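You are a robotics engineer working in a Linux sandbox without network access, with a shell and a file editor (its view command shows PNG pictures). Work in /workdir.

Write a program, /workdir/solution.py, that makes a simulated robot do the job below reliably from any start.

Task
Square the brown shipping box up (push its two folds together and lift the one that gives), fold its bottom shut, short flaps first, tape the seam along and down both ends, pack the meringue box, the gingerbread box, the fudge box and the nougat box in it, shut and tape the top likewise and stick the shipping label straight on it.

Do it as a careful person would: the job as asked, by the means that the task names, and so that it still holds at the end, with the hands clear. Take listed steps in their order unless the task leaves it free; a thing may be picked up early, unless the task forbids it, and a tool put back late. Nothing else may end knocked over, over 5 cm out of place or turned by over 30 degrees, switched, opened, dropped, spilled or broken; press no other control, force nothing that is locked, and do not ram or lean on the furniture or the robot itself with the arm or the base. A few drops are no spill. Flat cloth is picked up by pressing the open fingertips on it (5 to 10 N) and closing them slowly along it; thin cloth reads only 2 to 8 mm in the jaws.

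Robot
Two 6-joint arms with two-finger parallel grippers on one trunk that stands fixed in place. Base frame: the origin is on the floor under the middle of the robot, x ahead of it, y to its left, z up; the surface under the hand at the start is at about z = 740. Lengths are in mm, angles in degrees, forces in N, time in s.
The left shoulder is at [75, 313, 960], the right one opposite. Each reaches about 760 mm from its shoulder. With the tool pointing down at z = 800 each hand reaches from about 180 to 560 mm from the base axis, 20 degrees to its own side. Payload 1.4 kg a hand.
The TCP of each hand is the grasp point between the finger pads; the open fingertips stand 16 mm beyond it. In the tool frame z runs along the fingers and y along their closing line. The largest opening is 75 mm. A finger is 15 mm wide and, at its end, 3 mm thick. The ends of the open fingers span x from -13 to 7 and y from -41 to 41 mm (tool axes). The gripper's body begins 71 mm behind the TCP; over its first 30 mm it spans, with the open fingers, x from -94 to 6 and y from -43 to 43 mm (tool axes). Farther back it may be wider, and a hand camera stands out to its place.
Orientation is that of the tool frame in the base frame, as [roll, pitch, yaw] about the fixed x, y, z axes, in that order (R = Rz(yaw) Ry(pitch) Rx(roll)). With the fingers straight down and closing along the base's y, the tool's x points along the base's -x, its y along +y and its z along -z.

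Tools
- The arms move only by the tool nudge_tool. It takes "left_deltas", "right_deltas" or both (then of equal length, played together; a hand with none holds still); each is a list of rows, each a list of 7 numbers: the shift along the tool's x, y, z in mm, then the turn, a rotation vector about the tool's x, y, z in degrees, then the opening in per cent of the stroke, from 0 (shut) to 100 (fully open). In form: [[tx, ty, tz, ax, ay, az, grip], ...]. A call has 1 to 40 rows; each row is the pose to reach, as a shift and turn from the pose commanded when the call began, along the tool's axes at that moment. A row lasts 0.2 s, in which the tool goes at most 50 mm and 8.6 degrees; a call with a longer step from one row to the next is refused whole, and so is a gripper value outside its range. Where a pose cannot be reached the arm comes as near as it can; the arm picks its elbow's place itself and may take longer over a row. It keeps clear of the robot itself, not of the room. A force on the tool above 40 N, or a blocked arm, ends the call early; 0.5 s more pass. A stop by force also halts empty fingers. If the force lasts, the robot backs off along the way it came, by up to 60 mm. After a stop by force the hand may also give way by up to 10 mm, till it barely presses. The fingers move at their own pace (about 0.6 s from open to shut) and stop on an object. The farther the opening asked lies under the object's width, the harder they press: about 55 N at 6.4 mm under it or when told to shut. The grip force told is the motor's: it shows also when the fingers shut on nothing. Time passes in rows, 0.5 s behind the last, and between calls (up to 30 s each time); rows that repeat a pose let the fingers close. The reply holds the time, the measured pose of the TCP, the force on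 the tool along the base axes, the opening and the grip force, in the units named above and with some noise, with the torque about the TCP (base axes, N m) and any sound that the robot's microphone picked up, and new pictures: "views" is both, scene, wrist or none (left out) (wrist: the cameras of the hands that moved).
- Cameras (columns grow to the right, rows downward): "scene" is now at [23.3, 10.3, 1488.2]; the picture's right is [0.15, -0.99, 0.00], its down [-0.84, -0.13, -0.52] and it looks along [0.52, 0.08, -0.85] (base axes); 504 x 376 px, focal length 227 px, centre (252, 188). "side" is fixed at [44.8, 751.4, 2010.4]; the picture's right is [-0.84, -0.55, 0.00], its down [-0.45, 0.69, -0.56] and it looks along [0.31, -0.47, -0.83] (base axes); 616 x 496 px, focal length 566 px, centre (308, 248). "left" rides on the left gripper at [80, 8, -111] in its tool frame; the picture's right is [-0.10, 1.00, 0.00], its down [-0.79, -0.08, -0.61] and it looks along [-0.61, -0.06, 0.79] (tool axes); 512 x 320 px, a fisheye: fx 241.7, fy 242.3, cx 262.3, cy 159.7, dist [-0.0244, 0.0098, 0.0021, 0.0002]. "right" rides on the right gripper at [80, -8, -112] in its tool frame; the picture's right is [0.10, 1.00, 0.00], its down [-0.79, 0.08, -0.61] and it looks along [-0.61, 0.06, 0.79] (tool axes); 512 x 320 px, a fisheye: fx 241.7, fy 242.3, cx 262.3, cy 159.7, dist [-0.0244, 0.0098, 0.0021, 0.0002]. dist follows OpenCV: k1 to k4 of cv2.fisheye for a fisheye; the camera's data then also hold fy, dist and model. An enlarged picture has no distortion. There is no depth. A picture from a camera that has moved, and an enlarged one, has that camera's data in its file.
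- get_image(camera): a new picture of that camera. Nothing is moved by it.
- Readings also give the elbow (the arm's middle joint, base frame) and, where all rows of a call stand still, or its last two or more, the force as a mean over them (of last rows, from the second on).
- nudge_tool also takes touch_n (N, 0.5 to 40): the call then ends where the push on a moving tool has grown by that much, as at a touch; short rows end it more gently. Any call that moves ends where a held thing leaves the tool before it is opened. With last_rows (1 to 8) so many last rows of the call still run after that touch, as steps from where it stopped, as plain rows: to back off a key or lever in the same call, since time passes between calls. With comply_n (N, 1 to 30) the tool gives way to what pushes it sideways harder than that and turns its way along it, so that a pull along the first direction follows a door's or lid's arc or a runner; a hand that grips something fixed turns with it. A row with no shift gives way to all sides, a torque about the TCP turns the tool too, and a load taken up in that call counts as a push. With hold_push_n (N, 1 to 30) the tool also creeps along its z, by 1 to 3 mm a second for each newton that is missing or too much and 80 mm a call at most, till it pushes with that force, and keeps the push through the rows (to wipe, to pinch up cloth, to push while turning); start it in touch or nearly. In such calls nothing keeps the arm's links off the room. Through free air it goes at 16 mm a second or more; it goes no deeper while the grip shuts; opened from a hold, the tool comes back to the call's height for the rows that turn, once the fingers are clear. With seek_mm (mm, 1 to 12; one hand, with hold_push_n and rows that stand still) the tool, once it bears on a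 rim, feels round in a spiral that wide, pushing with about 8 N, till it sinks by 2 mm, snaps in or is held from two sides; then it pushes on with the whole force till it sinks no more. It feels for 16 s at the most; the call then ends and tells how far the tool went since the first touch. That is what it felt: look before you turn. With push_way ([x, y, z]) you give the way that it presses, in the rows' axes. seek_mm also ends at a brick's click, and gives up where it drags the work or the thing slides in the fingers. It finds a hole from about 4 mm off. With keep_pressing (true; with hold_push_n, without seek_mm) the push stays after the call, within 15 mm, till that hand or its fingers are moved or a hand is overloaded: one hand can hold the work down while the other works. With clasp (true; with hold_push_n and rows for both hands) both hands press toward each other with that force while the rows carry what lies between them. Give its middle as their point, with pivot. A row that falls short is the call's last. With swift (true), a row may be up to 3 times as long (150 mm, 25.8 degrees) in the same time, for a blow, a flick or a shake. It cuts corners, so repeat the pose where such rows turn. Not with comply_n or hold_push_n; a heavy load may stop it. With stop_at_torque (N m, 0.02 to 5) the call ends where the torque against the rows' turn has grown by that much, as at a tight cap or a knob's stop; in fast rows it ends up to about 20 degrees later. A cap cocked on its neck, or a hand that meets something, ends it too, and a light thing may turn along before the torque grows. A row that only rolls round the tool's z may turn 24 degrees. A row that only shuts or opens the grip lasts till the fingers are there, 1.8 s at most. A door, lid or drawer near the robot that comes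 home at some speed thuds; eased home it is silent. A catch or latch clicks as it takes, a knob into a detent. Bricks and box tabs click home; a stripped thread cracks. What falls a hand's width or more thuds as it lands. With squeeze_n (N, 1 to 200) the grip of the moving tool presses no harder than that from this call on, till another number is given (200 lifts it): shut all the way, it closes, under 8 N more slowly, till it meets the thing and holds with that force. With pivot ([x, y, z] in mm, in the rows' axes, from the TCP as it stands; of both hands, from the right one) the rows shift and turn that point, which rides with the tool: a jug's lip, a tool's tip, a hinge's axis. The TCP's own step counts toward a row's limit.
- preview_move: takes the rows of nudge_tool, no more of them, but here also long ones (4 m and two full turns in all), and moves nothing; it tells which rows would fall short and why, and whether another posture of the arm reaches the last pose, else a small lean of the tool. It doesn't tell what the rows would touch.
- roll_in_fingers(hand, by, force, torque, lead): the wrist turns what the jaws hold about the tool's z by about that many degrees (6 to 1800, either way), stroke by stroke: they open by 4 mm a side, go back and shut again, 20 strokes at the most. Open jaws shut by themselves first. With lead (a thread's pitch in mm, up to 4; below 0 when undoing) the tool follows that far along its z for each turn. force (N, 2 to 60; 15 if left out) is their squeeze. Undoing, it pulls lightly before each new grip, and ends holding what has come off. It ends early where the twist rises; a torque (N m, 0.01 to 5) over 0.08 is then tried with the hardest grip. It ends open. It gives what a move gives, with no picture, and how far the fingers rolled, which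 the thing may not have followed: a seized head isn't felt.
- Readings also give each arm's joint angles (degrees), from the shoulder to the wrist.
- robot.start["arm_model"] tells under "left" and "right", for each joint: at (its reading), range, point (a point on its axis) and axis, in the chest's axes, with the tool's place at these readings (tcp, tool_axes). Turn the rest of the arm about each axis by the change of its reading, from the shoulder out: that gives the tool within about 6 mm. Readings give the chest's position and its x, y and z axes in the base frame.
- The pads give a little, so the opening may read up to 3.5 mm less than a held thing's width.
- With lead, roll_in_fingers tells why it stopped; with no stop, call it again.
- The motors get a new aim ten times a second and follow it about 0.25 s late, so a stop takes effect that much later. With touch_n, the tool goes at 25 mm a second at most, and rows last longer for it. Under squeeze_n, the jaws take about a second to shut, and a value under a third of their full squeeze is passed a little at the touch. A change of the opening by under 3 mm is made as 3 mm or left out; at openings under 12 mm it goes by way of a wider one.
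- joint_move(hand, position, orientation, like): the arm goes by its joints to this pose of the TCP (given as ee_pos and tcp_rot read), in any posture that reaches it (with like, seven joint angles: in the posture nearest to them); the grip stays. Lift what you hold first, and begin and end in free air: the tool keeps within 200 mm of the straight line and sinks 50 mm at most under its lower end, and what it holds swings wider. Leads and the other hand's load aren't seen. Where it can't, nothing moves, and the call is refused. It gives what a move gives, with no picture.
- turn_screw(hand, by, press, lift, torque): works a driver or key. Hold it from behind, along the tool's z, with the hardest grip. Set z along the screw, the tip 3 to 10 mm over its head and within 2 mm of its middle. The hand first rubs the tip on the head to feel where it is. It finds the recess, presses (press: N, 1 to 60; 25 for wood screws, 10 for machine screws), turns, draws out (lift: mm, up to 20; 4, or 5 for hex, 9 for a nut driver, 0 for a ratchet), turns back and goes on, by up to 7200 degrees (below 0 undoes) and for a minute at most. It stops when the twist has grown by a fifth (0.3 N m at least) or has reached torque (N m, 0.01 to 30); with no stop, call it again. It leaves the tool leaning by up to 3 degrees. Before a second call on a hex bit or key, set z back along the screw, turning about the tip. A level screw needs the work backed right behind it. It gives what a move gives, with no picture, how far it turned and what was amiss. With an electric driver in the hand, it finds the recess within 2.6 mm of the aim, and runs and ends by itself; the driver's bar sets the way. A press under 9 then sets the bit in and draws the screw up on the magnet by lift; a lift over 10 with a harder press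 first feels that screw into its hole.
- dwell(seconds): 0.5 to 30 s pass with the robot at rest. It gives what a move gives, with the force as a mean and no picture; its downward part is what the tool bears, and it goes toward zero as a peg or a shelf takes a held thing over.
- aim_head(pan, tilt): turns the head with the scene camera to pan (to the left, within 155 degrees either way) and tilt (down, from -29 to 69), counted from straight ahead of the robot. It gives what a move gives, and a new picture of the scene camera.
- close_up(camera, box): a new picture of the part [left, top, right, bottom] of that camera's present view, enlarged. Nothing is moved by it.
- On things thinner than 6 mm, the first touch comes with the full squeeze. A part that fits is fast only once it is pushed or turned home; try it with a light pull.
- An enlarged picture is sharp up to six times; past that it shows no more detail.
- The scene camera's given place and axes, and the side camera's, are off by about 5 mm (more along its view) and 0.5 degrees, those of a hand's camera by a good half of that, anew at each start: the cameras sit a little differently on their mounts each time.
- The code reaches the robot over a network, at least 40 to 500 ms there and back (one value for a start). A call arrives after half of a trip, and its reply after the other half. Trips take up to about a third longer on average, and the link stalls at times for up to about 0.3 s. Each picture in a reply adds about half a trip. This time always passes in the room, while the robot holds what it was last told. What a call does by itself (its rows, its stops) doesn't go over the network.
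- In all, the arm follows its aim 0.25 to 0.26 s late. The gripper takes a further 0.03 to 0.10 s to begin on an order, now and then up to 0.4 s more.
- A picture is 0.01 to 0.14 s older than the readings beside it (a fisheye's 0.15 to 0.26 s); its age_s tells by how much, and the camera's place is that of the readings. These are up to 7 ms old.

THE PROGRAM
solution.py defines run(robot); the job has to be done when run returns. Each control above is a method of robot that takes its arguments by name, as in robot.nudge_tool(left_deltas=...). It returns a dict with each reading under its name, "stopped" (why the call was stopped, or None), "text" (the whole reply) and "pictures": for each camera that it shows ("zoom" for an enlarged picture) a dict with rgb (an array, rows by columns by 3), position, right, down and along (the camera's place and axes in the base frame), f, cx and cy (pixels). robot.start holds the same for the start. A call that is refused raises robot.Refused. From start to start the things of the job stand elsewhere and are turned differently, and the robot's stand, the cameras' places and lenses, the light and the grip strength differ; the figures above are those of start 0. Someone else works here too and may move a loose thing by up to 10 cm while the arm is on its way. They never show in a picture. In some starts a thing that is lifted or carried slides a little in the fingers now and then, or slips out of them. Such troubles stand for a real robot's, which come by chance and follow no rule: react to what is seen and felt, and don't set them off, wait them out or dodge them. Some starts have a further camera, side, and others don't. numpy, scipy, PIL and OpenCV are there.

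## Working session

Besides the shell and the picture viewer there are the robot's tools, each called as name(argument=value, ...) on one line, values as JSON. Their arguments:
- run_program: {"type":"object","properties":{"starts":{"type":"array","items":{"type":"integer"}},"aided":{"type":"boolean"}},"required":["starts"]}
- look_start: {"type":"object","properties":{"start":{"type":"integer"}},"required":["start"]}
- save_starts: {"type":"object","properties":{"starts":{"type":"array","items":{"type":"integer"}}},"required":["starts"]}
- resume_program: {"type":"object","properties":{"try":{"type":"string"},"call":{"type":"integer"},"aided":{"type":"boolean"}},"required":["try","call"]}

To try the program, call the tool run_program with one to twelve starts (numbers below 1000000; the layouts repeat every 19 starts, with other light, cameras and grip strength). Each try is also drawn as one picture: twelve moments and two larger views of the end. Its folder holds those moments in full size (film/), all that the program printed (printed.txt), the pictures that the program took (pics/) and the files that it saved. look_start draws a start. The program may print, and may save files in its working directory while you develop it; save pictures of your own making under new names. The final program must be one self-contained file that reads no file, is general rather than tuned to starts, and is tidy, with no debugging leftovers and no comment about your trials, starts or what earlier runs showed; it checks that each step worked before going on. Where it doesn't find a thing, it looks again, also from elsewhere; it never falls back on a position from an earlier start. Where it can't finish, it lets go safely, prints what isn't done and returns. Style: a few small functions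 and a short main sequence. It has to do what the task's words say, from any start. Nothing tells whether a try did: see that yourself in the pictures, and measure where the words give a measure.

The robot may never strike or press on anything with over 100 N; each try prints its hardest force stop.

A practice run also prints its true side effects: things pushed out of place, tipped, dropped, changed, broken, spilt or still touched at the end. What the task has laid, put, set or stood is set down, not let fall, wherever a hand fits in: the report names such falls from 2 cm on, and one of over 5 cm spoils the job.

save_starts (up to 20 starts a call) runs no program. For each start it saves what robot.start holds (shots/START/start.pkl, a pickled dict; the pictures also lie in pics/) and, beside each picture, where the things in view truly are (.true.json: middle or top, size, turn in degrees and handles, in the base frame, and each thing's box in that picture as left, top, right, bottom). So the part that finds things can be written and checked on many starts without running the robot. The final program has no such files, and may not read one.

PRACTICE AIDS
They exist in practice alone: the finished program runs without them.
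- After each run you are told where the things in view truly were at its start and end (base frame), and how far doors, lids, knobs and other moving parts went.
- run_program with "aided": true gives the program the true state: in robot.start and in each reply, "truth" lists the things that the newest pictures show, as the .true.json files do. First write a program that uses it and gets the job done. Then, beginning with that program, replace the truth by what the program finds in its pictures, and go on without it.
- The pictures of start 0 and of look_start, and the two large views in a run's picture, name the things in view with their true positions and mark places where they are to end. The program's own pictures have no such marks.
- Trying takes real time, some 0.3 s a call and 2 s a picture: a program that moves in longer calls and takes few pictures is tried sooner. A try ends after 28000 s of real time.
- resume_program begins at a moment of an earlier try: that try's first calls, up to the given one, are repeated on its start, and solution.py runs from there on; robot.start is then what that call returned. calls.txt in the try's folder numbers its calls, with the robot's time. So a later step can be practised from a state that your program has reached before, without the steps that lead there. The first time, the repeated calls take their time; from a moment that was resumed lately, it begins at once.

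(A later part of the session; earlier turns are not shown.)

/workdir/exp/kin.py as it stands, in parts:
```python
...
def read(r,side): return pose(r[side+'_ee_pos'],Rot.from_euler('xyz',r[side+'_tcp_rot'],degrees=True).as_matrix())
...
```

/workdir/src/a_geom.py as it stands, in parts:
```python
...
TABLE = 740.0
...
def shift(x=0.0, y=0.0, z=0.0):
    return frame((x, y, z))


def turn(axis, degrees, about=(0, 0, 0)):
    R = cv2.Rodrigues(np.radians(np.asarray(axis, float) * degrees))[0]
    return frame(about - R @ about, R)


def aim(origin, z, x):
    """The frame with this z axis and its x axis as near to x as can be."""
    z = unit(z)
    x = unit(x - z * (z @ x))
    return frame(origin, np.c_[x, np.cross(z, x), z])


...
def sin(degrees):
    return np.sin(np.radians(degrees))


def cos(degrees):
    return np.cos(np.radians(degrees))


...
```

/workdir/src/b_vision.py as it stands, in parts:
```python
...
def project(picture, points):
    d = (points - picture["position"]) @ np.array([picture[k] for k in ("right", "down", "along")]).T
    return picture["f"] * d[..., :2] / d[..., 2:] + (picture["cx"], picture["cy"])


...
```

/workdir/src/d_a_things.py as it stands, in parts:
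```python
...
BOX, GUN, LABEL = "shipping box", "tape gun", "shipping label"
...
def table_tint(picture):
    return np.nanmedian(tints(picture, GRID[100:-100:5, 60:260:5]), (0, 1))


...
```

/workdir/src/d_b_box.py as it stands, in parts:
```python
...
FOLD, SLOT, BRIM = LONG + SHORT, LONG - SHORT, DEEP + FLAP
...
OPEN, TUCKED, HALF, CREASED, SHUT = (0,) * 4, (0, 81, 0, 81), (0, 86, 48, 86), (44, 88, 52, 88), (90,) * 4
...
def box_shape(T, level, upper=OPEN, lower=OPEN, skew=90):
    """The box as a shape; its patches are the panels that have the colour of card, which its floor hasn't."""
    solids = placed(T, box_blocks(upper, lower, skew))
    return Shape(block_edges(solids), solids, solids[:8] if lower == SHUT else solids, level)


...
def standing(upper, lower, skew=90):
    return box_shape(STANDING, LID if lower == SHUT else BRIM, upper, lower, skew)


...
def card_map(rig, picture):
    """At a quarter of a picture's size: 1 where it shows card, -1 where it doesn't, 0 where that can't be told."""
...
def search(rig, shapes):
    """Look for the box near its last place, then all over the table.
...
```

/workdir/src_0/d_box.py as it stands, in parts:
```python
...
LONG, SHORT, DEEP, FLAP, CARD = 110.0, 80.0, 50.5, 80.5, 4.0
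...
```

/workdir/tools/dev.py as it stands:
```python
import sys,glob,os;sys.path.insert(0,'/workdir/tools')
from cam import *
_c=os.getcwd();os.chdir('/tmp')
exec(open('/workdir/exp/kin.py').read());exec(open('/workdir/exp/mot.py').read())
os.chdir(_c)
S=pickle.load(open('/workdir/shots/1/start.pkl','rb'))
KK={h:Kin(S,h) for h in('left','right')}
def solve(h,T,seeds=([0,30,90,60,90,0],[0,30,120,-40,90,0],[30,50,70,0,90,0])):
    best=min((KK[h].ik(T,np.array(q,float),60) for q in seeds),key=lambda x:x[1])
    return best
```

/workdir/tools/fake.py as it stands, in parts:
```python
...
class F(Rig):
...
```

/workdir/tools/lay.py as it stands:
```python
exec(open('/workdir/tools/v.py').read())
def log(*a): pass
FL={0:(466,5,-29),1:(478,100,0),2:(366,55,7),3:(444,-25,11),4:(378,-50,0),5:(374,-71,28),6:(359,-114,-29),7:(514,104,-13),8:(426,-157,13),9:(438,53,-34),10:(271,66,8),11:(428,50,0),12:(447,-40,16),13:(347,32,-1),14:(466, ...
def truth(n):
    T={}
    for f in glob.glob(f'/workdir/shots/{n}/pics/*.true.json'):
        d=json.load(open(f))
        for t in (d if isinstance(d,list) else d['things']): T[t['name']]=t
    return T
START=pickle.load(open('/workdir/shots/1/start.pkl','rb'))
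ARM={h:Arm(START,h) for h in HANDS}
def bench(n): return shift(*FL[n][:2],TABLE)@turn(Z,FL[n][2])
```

View /workdir/runs/118_start571/film.png

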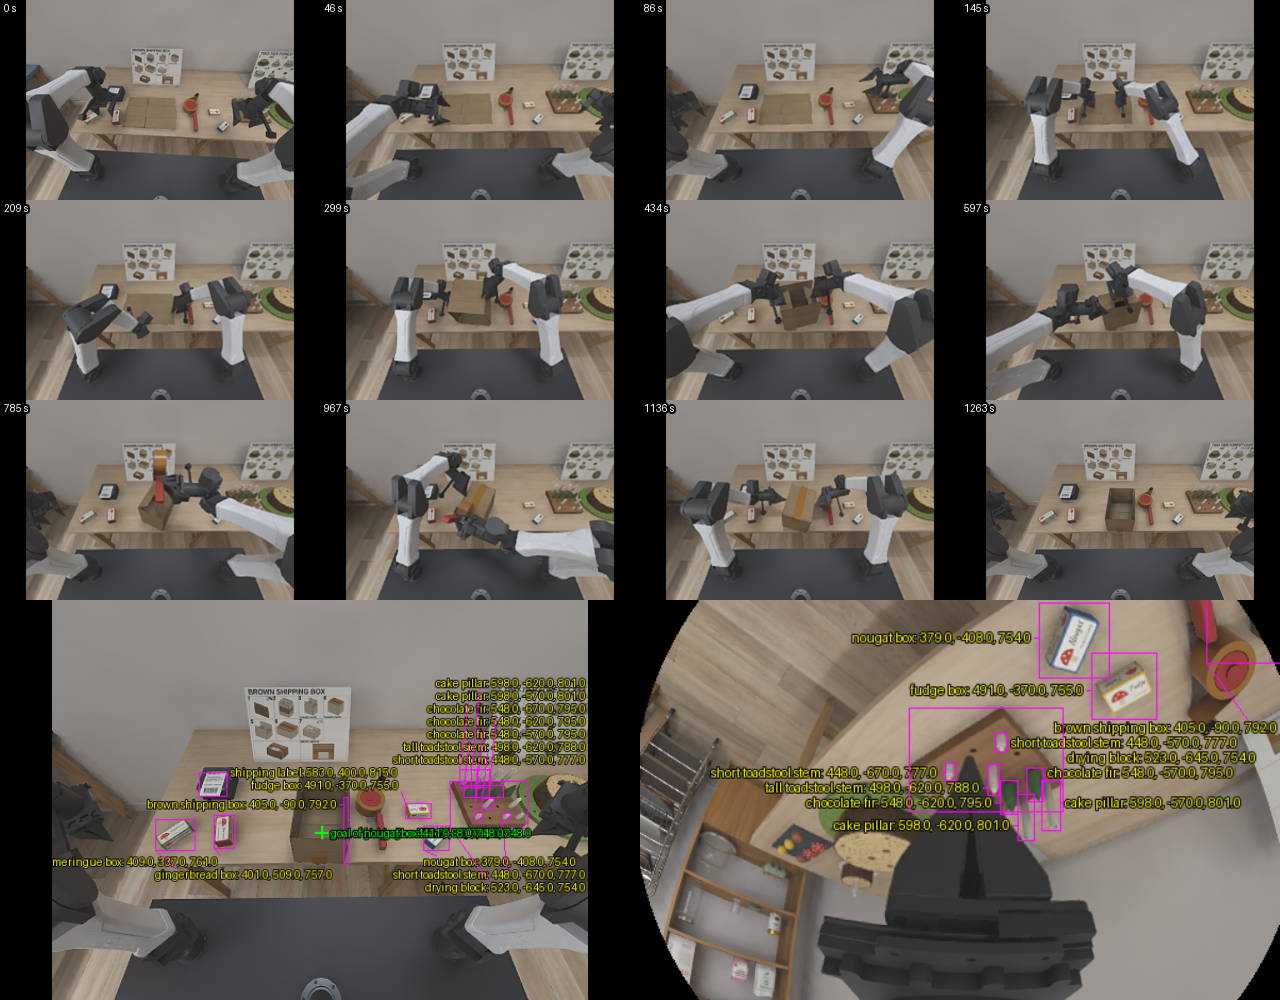

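View /workdir/runs/118_start573/film.png

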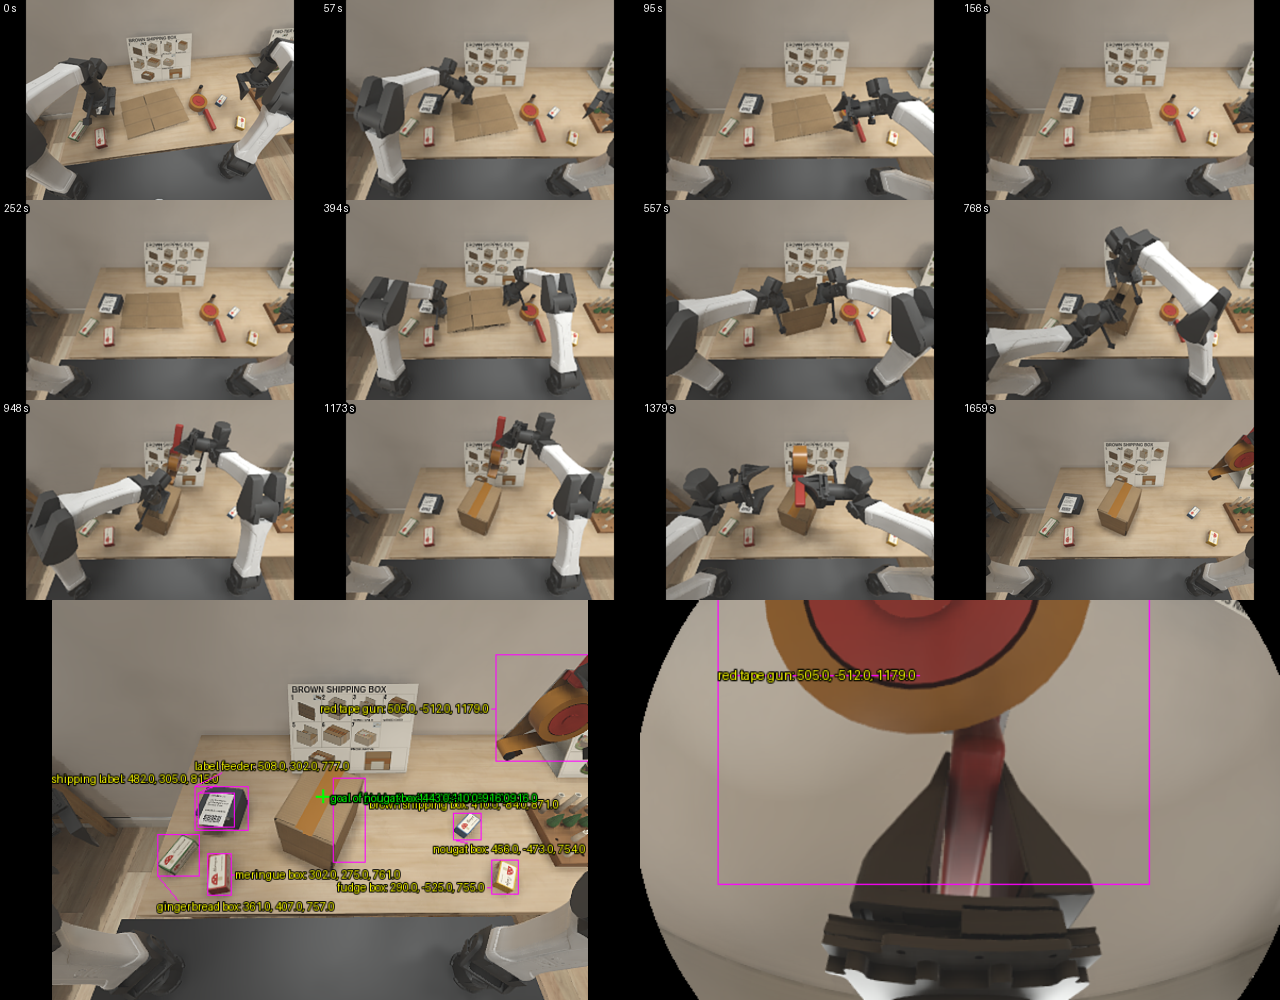

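View /workdir/runs/118_start577/film.png

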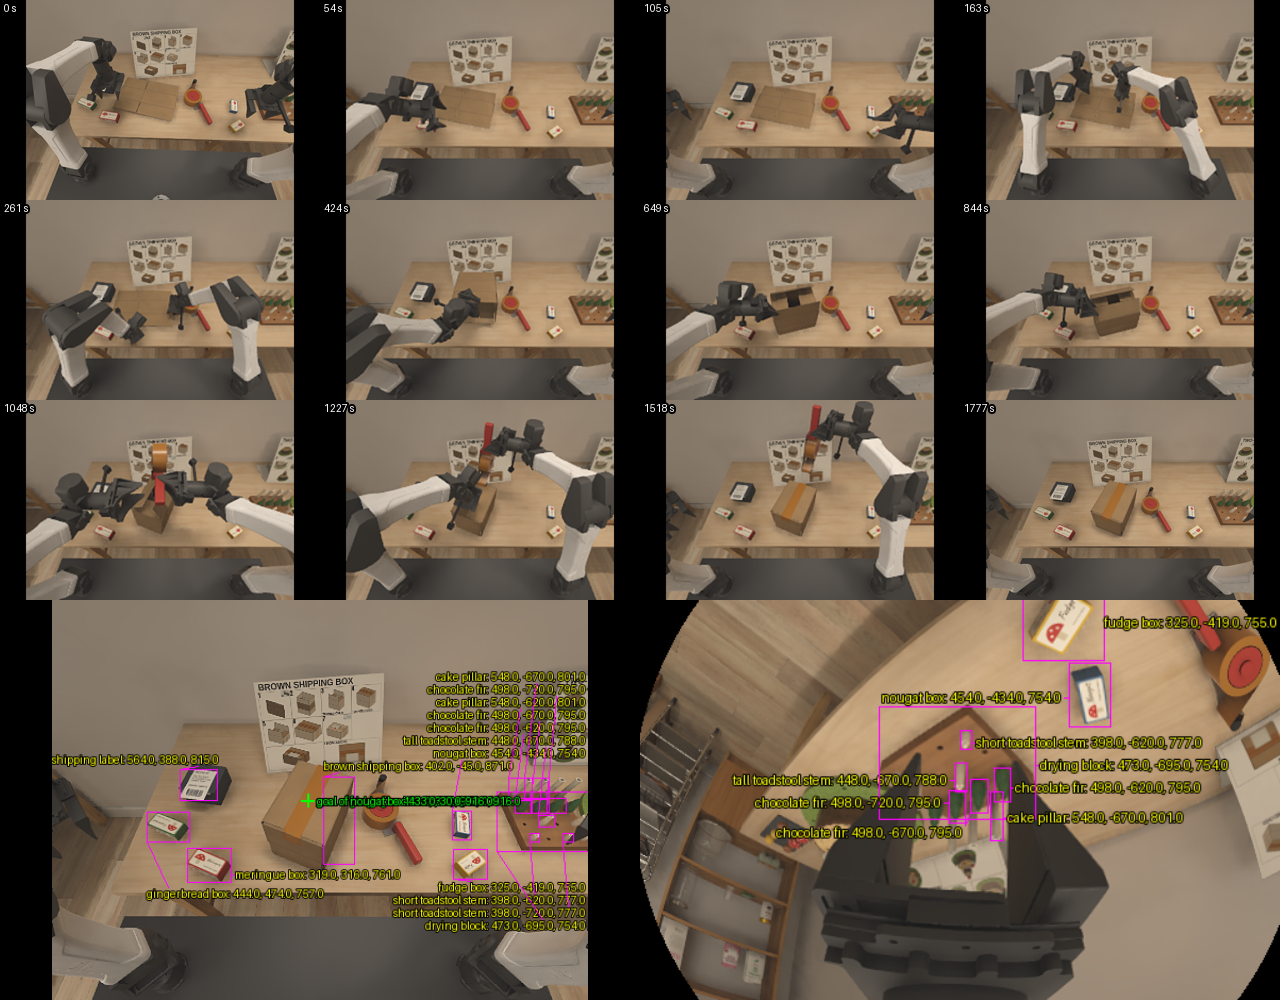

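```bash
cd /workdir; cat src/h_gun.py; sed -n 1,100p src/i_tape.py; sed -n 286,330p src/c_robot.py
```

```text
# ---------------------------------------------------------------- the tape gun

GUN_BALLS = [(-48, 0, 0, 22), (-10, 0, 0, 22), (30, 0, 0, 22), (*ROLL, 60), (185, -10, 0, 36), (*ROLLER, 28)]
WIELD = hand((45, 0, -10), 0, 88, 180)                # the right hand's grasp for taping
VISE = turn(X, 180) @ hand((0, 0, -10), 0, 90, 180)   # the left hand's, from the other side
SWAP = aim((330, 0, 1130), -Y, X)                     # where the grasp is changed


def bear_gun(rig, side, grasp):
    check(17 < rig.opening(side) < 26, "the gun isn't in the fingers")
    rig.arms[side].hold(GUN, grasp, GUN_BALLS, 5.3, (100, 8, 0), ROLLER)


def see_gun(rig, side):
    """Look how far the gun has slipped along the pads, between which it also rocks; returns its pose."""
    arm, shape = rig.arms[side], SHAPES[GUN]
    rig.rest()
    guess = rig.pose(side) @ inv(arm.grasp)
    edges = Edges(rig.look(*middle(guess, shape)))
    gun, fit = locate(edges, shape.lines, guess, (12, 3, 10, 0, 12, 2), shape.solids, rig.blocks())
    if fit < 0.45:
        gun, fit = locate(edges, shape.lines, guess, (25, 4, 14, 0, 45, 3), shape.solids, rig.blocks())
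    log("see gun", side, (inv(guess) @ gun)[:3, 3], rotvec(inv(guess) @ gun), round(fit, 2))
    check(fit > 0.3, "the gun can't be made out in the hand")
    slip = inv(guess) @ gun
    bear_gun(rig, side, inv(frame(slip[:3, 3] * (1, 0, 1)) @ turn(Y, rotvec(slip)[1])) @ arm.grasp)
    return gun


def hand_over(rig, giver, grasp):
    """Let the other hand take the gun in the air."""
    taker = OTHER[giver]
    T = see_gun(rig, giver) @ grasp
    rig.grip({taker: 75})
    rig.travel({taker: T @ shift(z=-65)})
    rig.settle(taker)
    rig.move({taker: T}, 50)
    rig.settle(taker)
    rig.grip({taker: 0})
    bear_gun(rig, taker, grasp)
    rig.arms[giver].hold()
    rig.take_up()
    rig.grip({giver: 60})
    rig.move({giver: rig.goal(giver) @ shift(z=-65)}, 80)


def lift_gun(rig):
    """Pick the gun up in a grasp in which the right hand reaches its place on the table."""
    gun = find(rig, GUN)
    grasp = rig.lifting = easiest([hand((38, 0, -10), 0, pitch) for pitch in (72, 80, 62, 54)], lambda grasp: rig.trouble(
        "right", [shift(z=z) @ gun @ grasp for z in (0, 110)], rig.around(GUN), 46))
    rig.grip({"right": 46})
    rig.travel({"right": shift(z=110) @ gun @ grasp})
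    T = rig.remember(GUN, confirm(rig, GUN, "right"), SHAPES[GUN]) @ grasp
    rig.move({"right": shift(z=45) @ T})
    rig.settle("right")
    rig.move({"right": T}, 50)
    rig.settle("right")
    rig.grip({"right": 0})
    bear_gun(rig, "right", grasp)
    if rig.gun_home is None:
        rig.gun_home = rig.places[GUN]
    rig.remember(GUN, rig.gun_home, SHAPES[GUN])
    rig.ease({"right": [shift(z=20) @ T, shift(-15, 0, 120) @ T]})


def hold_gun(rig, grasp):
    """Get the gun into the right hand in this grasp, with the left hand for a vise."""
    left, right = (rig.arms[side] for side in HANDS)
    if GUN not in (left.thing, right.thing):
        lift_gun(rig)
    for _ in range(3):
        if right.thing == GUN:
            rig.travel({"right": SWAP @ right.grasp})
            see_gun(rig, "right")
            far, angle = apart(right.grasp, grasp)
            if far < 14 and angle < 9:
                return rig.park("left")
            hand_over(rig, "right", shift(min(right.grasp[0, 3] - 46, 0)) @ VISE)
        hand_over(rig, "left", grasp)
    raise Miss("the gun doesn't sit right in the hand")


def put_gun(rig):
    """Lay the gun back in its place."""
    home, arm = rig.gun_home, rig.arms["right"]
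    hold_gun(rig, rig.lifting)
    T = home @ arm.grasp
    rig.travel({"right": shift(z=110) @ T})
    rig.move({"right": shift(z=22) @ T}, 100)
    rig.settle("right")
    rig.move({"right": T}, 25)
    arm.hold()
    rig.take_up()
    rig.grip({"right": 46})
    rig.move({"right": shift(z=90) @ T}, 100)
    rig.park()
    far, angle = apart(find(rig, GUN), home)
    check(far < 25 and angle < 15, "the gun doesn't lie in its place")
    rig.gun_home, rig.rolled = None, False

# ---------------------------------------------------------------- taping

# A seam frame lies on the middle of the seam: x toward the end nearer the robot, z up.
END, RIM = LONG + CARD, 12.0     # where the end walls are, and the roller's radius


def hold_shut(rig, seat, upper, lower):
    """Press both long flaps down with the left hand's two fingers; returns the seat, which shifts under that."""
    def holder(height, part=1):
        return seat @ shift(5 + part * (aside - 5), 78, LID + height) @ turn(Y, part * lean) @ hand((0, 0, 0), -90, 62)

    aside = FLAP / 2 * (sin(upper[0]) - sin(upper[2]))
    near, far = ((SHORT - 37 + way * aside) * cos(angle) / sin(angle) for way, angle in ((1, upper[0]), (-1, upper[2])))
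    lean, top = heading((75, near - far)) + 2, FLAP * cos(min(upper))
    rig.grip({"left": 75})
    rig.travel({"left": holder(85)})
    confirm(rig, BOX)
    rig.move({"left": holder(10 + top)}, 40)
    rig.settle("left")
    rig.move({"left": holder(top / 2)}, 40, {"left": -4 * Z})
    rig.move({"left": holder(top / 5, 0.3)}, 40, {"left": -12 * Z})
    rig.arms["left"].grip = 64
    rig.move({"left": holder(0, 0)}, 40, {"left": -20 * Z})
    rig.rest()
    height = rig.pose("left")[2, 3] - seat[2, 3] - LID
    dev(rig, "shut! %.1f" % height)
    check(abs(height) < 12, "the long flaps don't go down")
    rig.move({"left": rig.pose("left")}, 30, {"left": -20 * Z - 4.5 * seat[:3, 1]})
    seat = find_box(rig, lower, SHUT)[0]
    check(abs((inv(seat) @ rig.pose("left"))[0, 3]) < 21, "a finger has missed its flap")
    return seat


def hold_down(rig, seat):
    """Press on the taped top with the left hand's tips, so that the box stays while its end is taped."""
    presser = seat @ hand((58, 15, LID + 2), -160, 62, -60)
    rig.grip({"left": 0})
    rig.travel({"left": shift(z=8) @ presser @ shift(z=-28)})
    rig.settle("left")
    rig.move({"left": presser}, 40)
    rig.bear({"left": presser}, {"left": -12 * Z})


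def let_go(rig, away):
    rig.ease({"left": [rig.goal("left"), shift(z=30) @ rig.goal("left") @ shift(z=-away)]})
    rig.park("left")


def run_tape(rig, seat, upper, lower, force):
    """Roll the tape up the far end, along the seam and down the near end, and cut it there."""
    seam, arm, wall = seat @ shift(z=LID) @ turn(Z, 90), rig.arms["right"], END + RIM

    def pose(s, z, slope):
        """The hand, with the roller at (s, z) and the handle rising at this slope behind it."""
        return seam @ aim((s, 0, z), Y, (-cos(slope), 0, -sin(slope))) @ frame(-ROLLER) @ arm.grasp

    def roller():
        return at(inv(seam) @ rig.pose("right"), arm.point)

    def note(*a):
        log(np.array(a, float), roller(), "trim", seam[:3, :3].T @ arm.trim, rig.sounds.count("rip"), rig.sounds.count("snap"), "L", at(inv(seam), rig.pose("left")[:3, 3]), *((seam[:3, :3].T @ rig.last[h + "_force"]).round() for h in HANDS))

    def bring(s, z, slope, ahead=0, down=0, within=2):
        rig.reach({"right": pose(s, z, slope)}, {"right": seam[:3, :3] @ (ahead, 0, -down)}, within=within)
        note(s, z, slope, ahead, down)

    def hover(s, z, slope):
        rig.ease({"right": pose(s, z, slope)}, 40)
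        rig.settle("right")
        note(s, z, slope)

    def roll(s, z, slope, ahead=0, down=0):
        press = seam[:3, :3] @ (ahead, 0, -down)
        rig.move({"right": pose(s, z, slope)}, 30, {"right": press + arm.trim})
        note(s, z, slope, ahead, down)
        check(arm.catch_up(press, 8) < 35 and unit(press) @ seam[:3, :3] @ (roller() - (s, 0, z)) < 25,
              "the roller has left its track")

    def land(s):
        """Set the roller on the top, as near to its edge as it stays."""
        for s in (s, s + 10):
            hover(s, RIM + 9, 97)
            bring(s, RIM, 97, 0, 2, within=3)
            bring(s, RIM, 97, 0, 6, within=3)
            if roller()[2] > 0:
                return bring(s, RIM, 97, 0, force, within=3)
            hover(far - 8, 24, 97)
        raise Miss("the roller finds no footing on the top")

    def lean_on(s, z, slope, way):
        """Press the roller on an end wall, harder and harder; returns where it feels the wall."""
        felt = []
        for ahead in (2, 4, 6, force - 2):
            bring(s, z, slope, way * ahead, within=4)
            felt.append(roller()[0] - 1.3 * way * ahead)
            if abs(felt[-1] - s) > 22:
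                dev(rig, "slides!")
                rig.ease({"right": pose(s - 25 * way, z, slope)})
                raise Miss("the box slides away from the roller")
            ends = {side: ((rows[side] or [self.arms[side].told])[-1], q) for side, q in zip(commands, step)}
            size = max(np.max(np.array(apart(*map(self.arms[side].pose, pair))) / (46, 7.8))
                       for side, pair in ends.items())
            for side, (a, b) in ends.items():
                rows[side] += list(np.linspace(a, b, int(size) + 2)[1:])
        for first in range(0, len(rows[side]), 40):
            deltas = {}
            for side in rows:
                arm, part = self.arms[side], rows[side][first:first + 40]
                base = inv(arm.chain(arm.told)[0])
                deltas[side + "_deltas"] = [[*D[:3, 3].tolist(), *rotvec(D).tolist(), arm.grip]
                                            for D in (base @ arm.chain(q)[0] for q in part)]
                arm.told = part[-1]
            reply = self.note(self.robot.nudge_tool(**deltas, **options))
            if reply["stopped"] or "short" in reply["text"]:
                log("STOP", reply["stopped"], [line for line in reply["text"].splitlines() if "short" in line], [(self.arms[h].goal, self.arms[h].told - self.arms[h].read, reply[h + "_force"]) for h in rows])
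                for side in rows:
                    self.arms[side].margin += 4 * (self.arms[side].leeway(self.arms[side].read) < 30)
                    self.anchor(side)
                raise Miss(reply["stopped"] or "an arm can't get there")

    def move(self, paths, speed=150, push=None):
        """Take the hands through their lists of poses, straight from one to the next, at speed mm/s.

        push gives for a hand the force that its tip is to exert by the end of the first leg.
        """
        self.take_up()
        paths = {side: [self.goal(side), *np.reshape(path, (-1, 4, 4))] for side, path in paths.items()}
        commands = {side: [] for side in paths}
        for leg in zip(*(zip(path, path[1:]) for path in paths.values())):
            size = max(self.arms[side].effort(*ends) for side, ends in zip(paths, leg))
            changes = [max(np.linalg.norm(force - self.arms[side].push) / 1.2, 3) for side, force in (push or {}).items()]
            count = int(max([size / (0.2 * speed)] + changes)) + 1
            for side, ends in zip(paths, leg):
                arm = self.arms[side]
                pushes = np.linspace(arm.push, (push or {}).get(side, arm.push), count + 1)
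                for i in range(1, count + 1):
                    arm.push = pushes[i]
                    commands[side].append(arm.command(arm.joints(between(*ends, i / count))))
            push = None
        self.play(commands)

    def reach(self, poses, forces=None, most=6, within=3, speed=40):
        """Move to poses, pushing up to most newtons harder till the tips are within so many mm of them.
```

```bash
cd /workdir; cat src/f_clasp.py; cat src/d_b_box.py
```

```text
# ---------------------------------------------------------------- turning the box over

def clasping(seat, right, along, height, gap=0):
    """The hands with their tips on the long walls, so far along the seam from the middle and so high over the table.

    The pads only grip with the fingers nearly square to the wall; right is the right hand's heading and pitch.
    """
    T, slants = shift(z=TABLE + height - seat[2, 3]) @ seat @ turn(Z, -90) @ shift(along), {"left": (22, 63), "right": right}
    return {side: T @ turn(X, -90 * way) @ hand((0, 0, SHORT + CARD + 1 + gap), *slants[side], lean=7 * way)
            for side, way in WAYS.items()}


def carry(rig, seat, *hold):
    """Take the box along between the tips, which are kept in line."""
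    rig.reach(clasping(seat, *hold), {side: -7.5 * way * seat[:3, 0] for side, way in WAYS.items()}, most=4, within=5)
    dev(rig, "carry %d" % hold[2])


def clasp(rig, *hold):
    rig.move(clasping(*hold, 14), 100)
    rig.move(clasping(*hold, 7), 60)
    rig.settle(*HANDS)
    carry(rig, *hold)


def unclasp(rig, seat, right, along, height):
    rig.move(clasping(seat, right, along, height - 10), 30)
    dev(rig, "down!")
    rig.ease(clasping(seat, right, along, height - 2))
    rig.move(clasping(seat, right, along, height, 14), 80)


def fetch(rig, seat, spot, right, along):
    """Clasp the box above its weight and carry it to a spot; returns its seat there."""
    spot = shift(z=seat[2, 3] - spot[2, 3]) @ spot
    clasp(rig, seat, right, along, 162)
    for part in (0, 0.5, 1):
        carry(rig, between(seat, spot, part), right, along, 168)
    unclasp(rig, spot, right, along, 162)
    rig.remember(BOX, spot, rig.shapes[BOX])
    return confirm(rig, BOX)


def tumble(rig, seat, right, along, height, reach):
    """Clasp the box behind its weight and lift it, so that it swings a quarter turn over its edge so far ahead."""
    top = np.hypot(reach, height) + 8
    clasp(rig, seat, right, along, height)
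    for ahead, z in ((0, height + 20), (0, top - 18), (0, top), (25, top - 14), (42, reach + 10)):
        carry(rig, seat, right, along + ahead, z)
    unclasp(rig, seat, right, along + 45, reach)
    rig.move(clasping(seat, right, along + 45, 160, 35), 100)


def turning_place(rig):
    """Where the box is best turned over, and how the right hand holds it there."""
    def trouble(place):
        holds = [clasping(*place, *hold) for hold in ((-50, 106, 0), (-50, 106, 14), (-48, 206, 0), (0, 104, 0), (0, 110, 14))]
        return sum(rig.trouble(side, [hold[side] for hold in holds], rig.around(BOX), 0) for side in HANDS)

    ways = ((410, 80, (30, 112)), (400, 90, (-22, 63)), (385, 90, (-22, 63)))
    return easiest([(shift(x, y, TABLE + BRIM) @ turn(Z, yaw), right)
                    for y in (-5, 15, -35, 35) for x, yaw, right in ways], trouble)


def how_turned(rig):
    """By how many quarter turns the box with the taped bottom has been turned over; also returns its seat."""
    shapes = standing(SHUT, OPEN), box_shape(aim((0, 0, 0), -Y, Z), LONG + CARD, SHUT, OPEN)
    turns, seat, _ = search(rig, dict(enumerate(shapes)))
    rig.remember(BOX, seat, shapes[turns])
    return turns or 2 * (tape_gaps(rig, seat) > 12), seat


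def turn_over(rig):
    """Carry the box to where the hands have room, and turn it end over end onto its taped bottom."""
    turns, seat = how_turned(rig)
    if turns < 2:
        spot, right = turning_place(rig)
        log("turning", spot[:2, 3], right)
        rig.grip(dict.fromkeys(HANDS, 0))
        rig.travel(clasping(seat, right, 0, 215, 35))
        seat = fetch(rig, confirm(rig, BOX), spot, right, -12 * turns)
        if not turns:
            tumble(rig, seat, right, -48, 112, 48 + LONG + CARD)
            turns, seat = how_turned(rig)
            check(turns == 1, "the box doesn't swing onto its end")
        tumble(rig, seat, right, -56, 108, 56 + LID)
        rig.park()
        check(how_turned(rig)[0] == 2, "the box doesn't swing onto its bottom")
    find_box(rig, SHUT, OPEN)

# ---------------------------------------------------------------- the box

# The box's frame: x along the seam, y across it, z out of the end that is worked on.
LONG, SHORT, DEEP, FLAP, CARD = 110.0, 80.0, 50.5, 80.5, 4.0
LID = DEEP + CARD / 2                                 # how far a shut end lies from the middle


def walls(skew=90):
    """The frames of front, right, back and left wall (y inward), with their half widths."""
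    lean = SHORT * np.array([cos(skew), sin(skew), 0])
    return [(frame(-lean), LONG), (shift(LONG) @ turn(Z, skew), SHORT),
            (frame(lean) @ turn(Z, 180), LONG), (shift(-LONG) @ turn(Z, 180 + skew), SHORT)]


def flap_frame(wall, fold, end=1, skew=90):
    """The frame at a flap's crease: z toward its free edge, y out of its inner face."""
    W, _ = walls(skew)[wall]
    return W @ turn(Y, 90 - 90 * end) @ shift(0, -CARD / 2, DEEP - CARD * (wall % 2)) @ turn(X, -fold)


def flap_block(wall, fold, end=1, skew=90):
    half = walls()[wall][1] - CARD
    return block(flap_frame(wall, fold, end, skew), (-half, -CARD / 2, 0), (half, CARD / 2, FLAP))


def box_blocks(near=(0,) * 4, far=(0,) * 4, skew=90):
    """The box's panels, with the flaps of its two ends folded by these angles."""
    panels = [block(W, (-half, -CARD, -DEEP + CARD * (i % 2)), (half, 0, DEEP - CARD * (i % 2)))
              for i, (W, half) in enumerate(walls(skew))]
    return panels + [flap_block(i, folds[i], end, skew) for end, folds in ((1, near), (-1, far)) for i in range(4)]


# A bench frame lies on the table under the lying box: x away from the robot, y toward the left fold.
# A seat is a level frame at the standing box's middle: y along the seam, x away from the robot.
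FOLD, SLOT, BRIM = LONG + SHORT, LONG - SHORT, DEEP + FLAP
STANDING = aim((0, 0, 0), Z, -Y)
FOLDING, TAPING = (405, 15), (442, 67)                # distance and turn of the box for each kind of work
# How the four flaps of an end may stand.
OPEN, TUCKED, HALF, CREASED, SHUT = (0,) * 4, (0, 81, 0, 81), (0, 86, 48, 86), (44, 88, 52, 88), (90,) * 4
LOPSIDED = (0, 81, 0, 0), (0, 0, 0, 81)


def box_shape(T, level, upper=OPEN, lower=OPEN, skew=90):
    """The box as a shape; its patches are the panels that have the colour of card, which its floor hasn't."""
    solids = placed(T, box_blocks(upper, lower, skew))
    return Shape(block_edges(solids), solids, solids[:8] if lower == SHUT else solids, level)


def lying(skew):
    return box_shape(aim((0, SHORT * (1 - cos(skew)), CARD + SHORT * sin(skew)), -X, -Y), 0, skew=skew)


def standing(upper, lower, skew=90):
    return box_shape(STANDING, LID if lower == SHUT else BRIM, upper, lower, skew)


def silhouette(picture, blocks):
    """Where blocks show in a picture, at a quarter of its size."""
    mask = np.zeros(np.array(picture["rgb"].shape[:2]) // 4, np.float32)
    for T, half in blocks:
        corners = np.clip(project(picture, at(T, CORNERS * half)), -5000, 5000) - 1.5
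        cv2.fillConvexPoly(mask, cv2.convexHull(corners.astype(np.int32)), 1, shift=2)
    return mask


def floor(picture):
    """A block that covers what shows in front of the table's edge."""
    light = tints(picture, GRID[150:-150:5, :106])[..., 2]
    steps = np.flatnonzero(np.nanmedian(light[:, 6:] - light[:, :-6], 0) > 0.15)
    return block(np.eye(4), (100, -900, TABLE - 1), (GRID[0, max(steps, default=25) + 3, 0], 900, TABLE))


def card_map(rig, picture):
    """At a quarter of a picture's size: 1 where it shows card, -1 where it doesn't, 0 where that can't be told."""
    seen = 1 - silhouette(picture, rig.blocks() + [floor(rig.camera)])
    light = np.log(cv2.resize(picture["rgb"], seen.shape[::-1], interpolation=cv2.INTER_AREA) + np.float32(1))
    table = table_tint(rig.camera)
    warmth, shade = light[..., 0] - light[..., 2] - table[0] + table[1], np.maximum(table[2] - light.mean(2) - 0.35, 0)
    return np.float32(np.clip((warmth + 0.22 * shade - 0.08) / 0.025, -1, 1) * (warmth < 0.3) * seen)


def cover_card(picture, card, shape, T):
    """Slide a shape over the table to where it covers most card and least else; returns that amount and its pose."""
    for reach in (45, 10):
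        mask, middle = silhouette(picture, placed(T, shape.patches)), T[:3, 3]
        _, cover, _, step = cv2.minMaxLoc(cv2.matchTemplate(np.pad(card, reach), mask, cv2.TM_CCORR))
        pixels = (project(picture, middle + np.array([X, Y])) - project(picture, middle)).T
        T = shift(*np.linalg.solve(pixels, 4 * (np.array(step) - reach))) @ T
    return cover, T


def search(rig, shapes):
    """Look for the box near its last place, then all over the table.

    Returns the key of the shape that it has, its pose and the edges of the picture that shows it.
    """
    place = rig.places.get(BOX, shift(400, 0, TABLE))
    for radius, turns in ((215, 2), (420, 8), (215, 1)):
        picture = rig.look((*place[:2, 3], TABLE + 70), radius)
        edges, card, found = Edges(picture), card_map(rig, picture), []
        for key, shape in shapes.items():
            last = shift(z=TABLE + shape.level - place[2, 3]) @ place
            covers = (cover_card(picture, card, shape, last @ turn(Z, 8 * i)) for i in range(-turns, turns + 1))
            T = max(covers, key=lambda cover: cover[0])[1]
            T, fit = max((locate(edges, shape.lines, guess, (12, 12, 0, 0, 0, 10), shape.solids, rig.blocks())
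                          for guess in [T] + [last] * int(apart(T, last)[0] > 12)), key=lambda found: found[1])
            covered = card * silhouette(picture, placed(T, shape.patches))
            found.append((covered.sum(), covered.sum() / (np.abs(covered).sum() + 1), fit, key, T))
        most = max(1, *(cover for cover, *_ in found))
        _, pure, fit, key, T = max(found, key=lambda f: f[0] / most + f[2])
        log("search", key, T[:3, 3], round(heading(T[:3, 0]), 1), round(fit, 2), round(pure, 2), " ".join("%s:%.2f" % (f[3], f[0] / most + f[2]) for f in sorted(found, key=lambda f: -f[0] / most - f[2])[:3]))
        if radius < 300 and fit > 0.28 and pure > 0.3 and np.linalg.norm((T - place)[:2, 3]) < 70:
            return key, T, edges
        place = T
    raise Miss("the box can't be made out")


def find_lying(rig, skews):
    """The bench frame of the lying box, and which of these angles its walls make."""
    skew, bench, _ = search(rig, {skew: lying(skew) for skew in skews})
    return rig.remember(BOX, bench, lying(skew)), skew


def flap_angle(rig, edges, seat, wall, upper, lower):
    """How far one of the upper flaps is folded."""
    def seen(angle):
        solids = placed(seat @ STANDING, box_blocks(upper[:wall] + (angle,) + upper[wall + 1:], lower))
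        lines, blocks = block_edges(solids[4 + wall:5 + wall]), solids + rig.blocks()
        likely = 1 - abs(angle - upper[wall]) / 90
        return likely * shown(edges, lines[4:], blocks) * (0.3 + shown(edges, lines[0:3:2], blocks))

    return max((angle for angle in range(-12, 94, 3) if abs(angle - upper[wall]) < 46), key=seen)


def find_box(rig, lower, *uppers):
    """The seat of the standing box whose upper flaps stand about as in one of these ways, and their true angles."""
    upper, guess, edges = search(rig, {upper: standing(upper, lower) for upper in uppers})
    loose = {SHUT: (), HALF: (0, 2), CREASED: (0, 2)}.get(upper, range(4))
    upper = tuple(flap_angle(rig, edges, guess, wall, upper, lower) if wall in loose else upper[wall] for wall in range(4))
    shapes = [standing(upper, lower, skew) for skew in (90, 86, 94, 98)]
    seat, _, shape = max(((*locate(edges, shape.lines, guess, (6, 6, 0, 0, 0, 5), shape.solids, rig.blocks()), shape)
                            for shape in shapes), key=lambda found: found[1])
    log("flaps", upper, seat[:3, 3], round(heading(seat[:3, 0]), 1))
    return rig.remember(BOX, seat, shape, [box_room(upper)]), upper


def box_room(upper=OPEN):
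    top = DEEP + CARD + FLAP * cos(min(upper))
    return block(np.eye(4), (-SHORT - CARD, -LONG - CARD, -BRIM), (SHORT + CARD, LONG + CARD, top))


def station(rig, x, yaw, height):
    """The seat at this distance, turn and height that leaves the box room to turn among the other things."""
    def crowded(y):
        return max(25 - clearance(np.array([(422, y, TABLE + 20, 150)]), rig.around(BOX)), 0)

    return shift(x, easiest((-5, 5, -15, 15, -25, 25, -35, 35, -45), crowded), TABLE + height) @ turn(Z, yaw)
```

```bash
cd /workdir; cat tools/fake.py; ls -d runs/094_* runs/093_* runs/11[1-6]_* | cut -c6-8 | uniq -c; find runs pics view -name '*zoom.json' | wc -l; find runs pics -name '*scene.json' | head -5; grep -n "def table_tint" -A12 src/*.py; awk '$2>1005 && $2<1070' runs/118_start573/calls.txt | tr '\n' ';'; cat mk.sh; grep -n "MIN" -r tools/*.py exp/*.py | head -5
```

```text
exec(open('/workdir/tools/lay.py').read())
def log(*a): print('   ',*a)
class F(Rig):
    def __init__(s,cam,pics):
        s.robot=type('R',(),{'start':START});Rig.__init__(s,s.robot);s.camera=cam;s.pics=list(pics)
        for a in s.arms.values(): a.read=PARKED.copy()
    def look(s,*a): return s.pics.pop(0) if len(s.pics)>1 else s.pics[0]
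      4 093
      4 094
     12 111
      1 112
     12 113
      2 114
      2 115
     12 116
0
src/d_a_things.py:55:def table_tint(picture):
src/d_a_things.py-56-    return np.nanmedian(tints(picture, GRID[100:-100:5, 60:260:5]), (0, 1))
src/d_a_things.py-57-
src/d_a_things.py-58-
src/d_a_things.py-59-def spot(picture, shape):
src/d_a_things.py-60-    """The three level poses at which a shape's patches best match a picture's colours, with how well (0 to 1)."""
src/d_a_things.py-61-    usual, layers = table_tint(picture), []
src/d_a_things.py-62-    for colour, lines in shape.patches:
src/d_a_things.py-63-        points = dotted(lines, 4)[0]
src/d_a_things.py-64-        off = (tints(picture, GRID + (shape.level + points[0, 2]) * Z) - usual - colour) / (0.15, 0.15, 0.45)
src/d_a_things.py-65-        layers.append((np.pad(np.nan_to_num(np.exp(-(off ** 2).sum(2) / 2)), 110).astype(np.float32), points))
src/d_a_things.py-66-    rows, columns = GRID.shape[:2]
src/d_a_things.py-67-    turns = [turn(Z, angle) for angle in np.arange(-shape.sweep / 2, shape.sweep / 2, 7.5)]
499 1006.5 s nudge_tool;500 1007.4 s nudge_tool;501 1008.4 s nudge_tool;502 1009.4 s nudge_tool;503 1010.3 s nudge_tool;504 1012.7 s nudge_tool;505 1014.5 s nudge_tool;506 1016.4 s nudge_tool;507 1017.8 s nudge_tool;508 1019.1 s nudge_tool;509 1022.2 s nudge_tool;510 1023.2 s joint_move;511 1026.0 s nudge_tool;512 1027.5 s nudge_tool;513 1029.5 s nudge_tool;514 1032.9 s nudge_tool;515 1035.1 s nudge_tool;516 1040.3 s nudge_tool;517 1040.3 s close_up;518 1047.4 s nudge_tool;519 1048.5 s dwell;520 1048.6 s close_up;521 1053.4 s nudge_tool;522 1055.6 s nudge_tool;523 1060.0 s nudge_tool;524 1061.2 s dwell;525 1061.2 s close_up;526 1065.2 s nudge_tool;527 1066.2 s nudge_tool;528 1067.6 s nudge_tool;#!/bin/bash
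# [MIN=minutes] mk.sh ['python lines'] : dev build
cd /workdir; cat src/[a-y]_*.py exp/dev.py > solution.py; echo "DEADLINE=$(( $(date +%s) + 60*${MIN:-600} ))" >> solution.py; echo "$1" >> solution.py; python3 -m py_compile solution.py
```

```bash
cd /workdir; cat > /tmp/k1.py <<'E'
exec(open('/workdir/tools/fake.py').read())
im=cv2.imread('/workdir/runs/118_start571/film.png')[:,:,::-1]
def cam(rgb):
    k=rgb.shape[1]/504
    return dict(rgb=np.ascontiguousarray(rgb),position=np.array([24,7,1491.]),along=np.array([cos(55),0,-sin(55)]),right=np.array([0,-1.,0]),down=np.array([-sin(55),0,-cos(55)]),f=227*k,cx=252*k,cy=188*k)
for name,crop in (('tile',im[400:600,986:1254]),('big',im[600:1000,52:588])):
    full=cam(cv2.resize(crop,(504,376),interpolation=cv2.INTER_CUBIC))
    zoom=cam(cv2.resize(crop,(504*5,376*5),interpolation=cv2.INTER_CUBIC))
    u,v=project(zoom,np.array([411,-8,TABLE+70.])).astype(int)
    zoom['rgb']=np.ascontiguousarray(zoom['rgb'][v-300:v+300,u-400:u+400]);zoom['cx']-=u-400;zoom['cy']-=v-300
    print(name,table_tint(full))
    three=standing(SHUT, OPEN), box_shape(aim((0, 0, 0), -Y, Z), LONG + CARD, SHUT, OPEN),standing(OPEN,SHUT)
    for shapes in (three[:2],three):
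        g=F(full,[zoom]);g.places[BOX]=shift(411,-8,TABLE+BRIM)@turn(Z,85)
        try: print(search(g,dict(enumerate(shapes)))[0])
        except Miss as m: print(m)
    if name=='tile':
        c=cv2.resize(card_map(g,zoom),(800,600),interpolation=0)
        cv2.imwrite('/workdir/view/k1.png',np.hstack([zoom['rgb'][:,:,::-1],np.dstack([(c*127+128).astype(np.uint8)]*3)]))
E
python3 /tmp/k1.py; cat exp/dev.py | head -30
```

```text
tile [ 0.1 -0.1  4.9]
    search 0 [402.8  -4.8 871. ] 85.7 0.19 0.32 0:1.19 1:1.04
    search 0 [402.9  -4.8 871. ] 85.6 0.19 0.32 0:1.19 1:1.05
    search 0 [402.7  -4.8 871. ] 85.6 0.19 0.32 0:1.19 1:1.04
the box can't be made out
    search 2 [411.2  -3.7 792.5] 84.4 0.17 0.57 2:1.17 0:0.90 1:0.80
    search 2 [411.7  -3.6 792.5] 84.3 0.17 0.56 2:1.17 0:0.90 1:0.80
    search 2 [412.   -3.7 792.5] 84.3 0.17 0.56 2:1.17 0:0.90 1:0.80
the box can't be made out
big [ 0.1 -0.2  4.7]
    search 0 [408.1   4.6 871. ] 91.3 0.32 0.12 0:1.32 1:0.88
    search 0 [417.7   6.7 871. ] 87.9 0.32 0.12 0:1.32 1:0.73
    search 0 [407.6   4.6 871. ] 91.2 0.32 0.12 0:1.32 1:0.87
the box can't be made out
    search 2 [412.3  -2.7 792.5] 85.5 0.38 0.44 2:1.38 0:0.71 1:0.53
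2

# ---- dev helpers
import pickle,os,time as _time
np.set_printoptions(precision=1,suppress=True,linewidth=200)
LOG=open('log.txt','w');ALL=set();CUR=[''];NOPIC=[False]
def log(*a): print(*a,file=LOG,flush=True)
def things(r): return {t['name'].replace('brown shipping box','').strip():t for t in r.get('truth',[])}
class Counted:
    def __init__(s,robot,n=0): s._r,s.n,s.start,s.Refused=robot,n,robot.start,robot.Refused
    def __getattr__(s,k):
        f=getattr(s._r,k)
        def g(**a):
            s.n+=1;r=f(**a)
            for l in r['text'].splitlines():
                if 'heard' in l and 'rip' not in l: log('  #%d'%s.n,l)
            return r
        return g
def dev(g,tag,P=None,rad=240):
    if NOPIC[0] or not('!' in tag or CUR[0] in ALL): return
    if BOX not in g.places: return
    if P is None: P=g.places[BOX][:3,3]*(1,1,0)+(0,0,850)
    if isinstance(P,str): r={};im=g.look(g.pose(P)[:3,3],45 if rad==240 else rad,P)['rgb'][:,:,::-1].copy()
    else:
        p=g.side or g.camera;P=np.array(P,float);size=np.array(p['rgb'].shape[1::-1])
        half=np.minimum(size/size[1]*rad*scale(p,P),size/2).astype(int);m=np.clip(project(p,P),half,size-half).astype(int)
        r=g.robot.close_up(camera='side' if g.side else 'scene',box=np.r_[m-half,m+half].tolist());im=r['pictures']['zoom']['rgb'][:,:,::-1].copy()
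    os.makedirs('s',exist_ok=True)
    cv2.putText(im,'%d %s'%(g.robot.n,tag),(4,22),0,.7,(0,255,255),2);cv2.imwrite('s/%04d.png'%g.robot.n,im)
    t=things(r)
    if g.arms['right'].thing==GUN:
```

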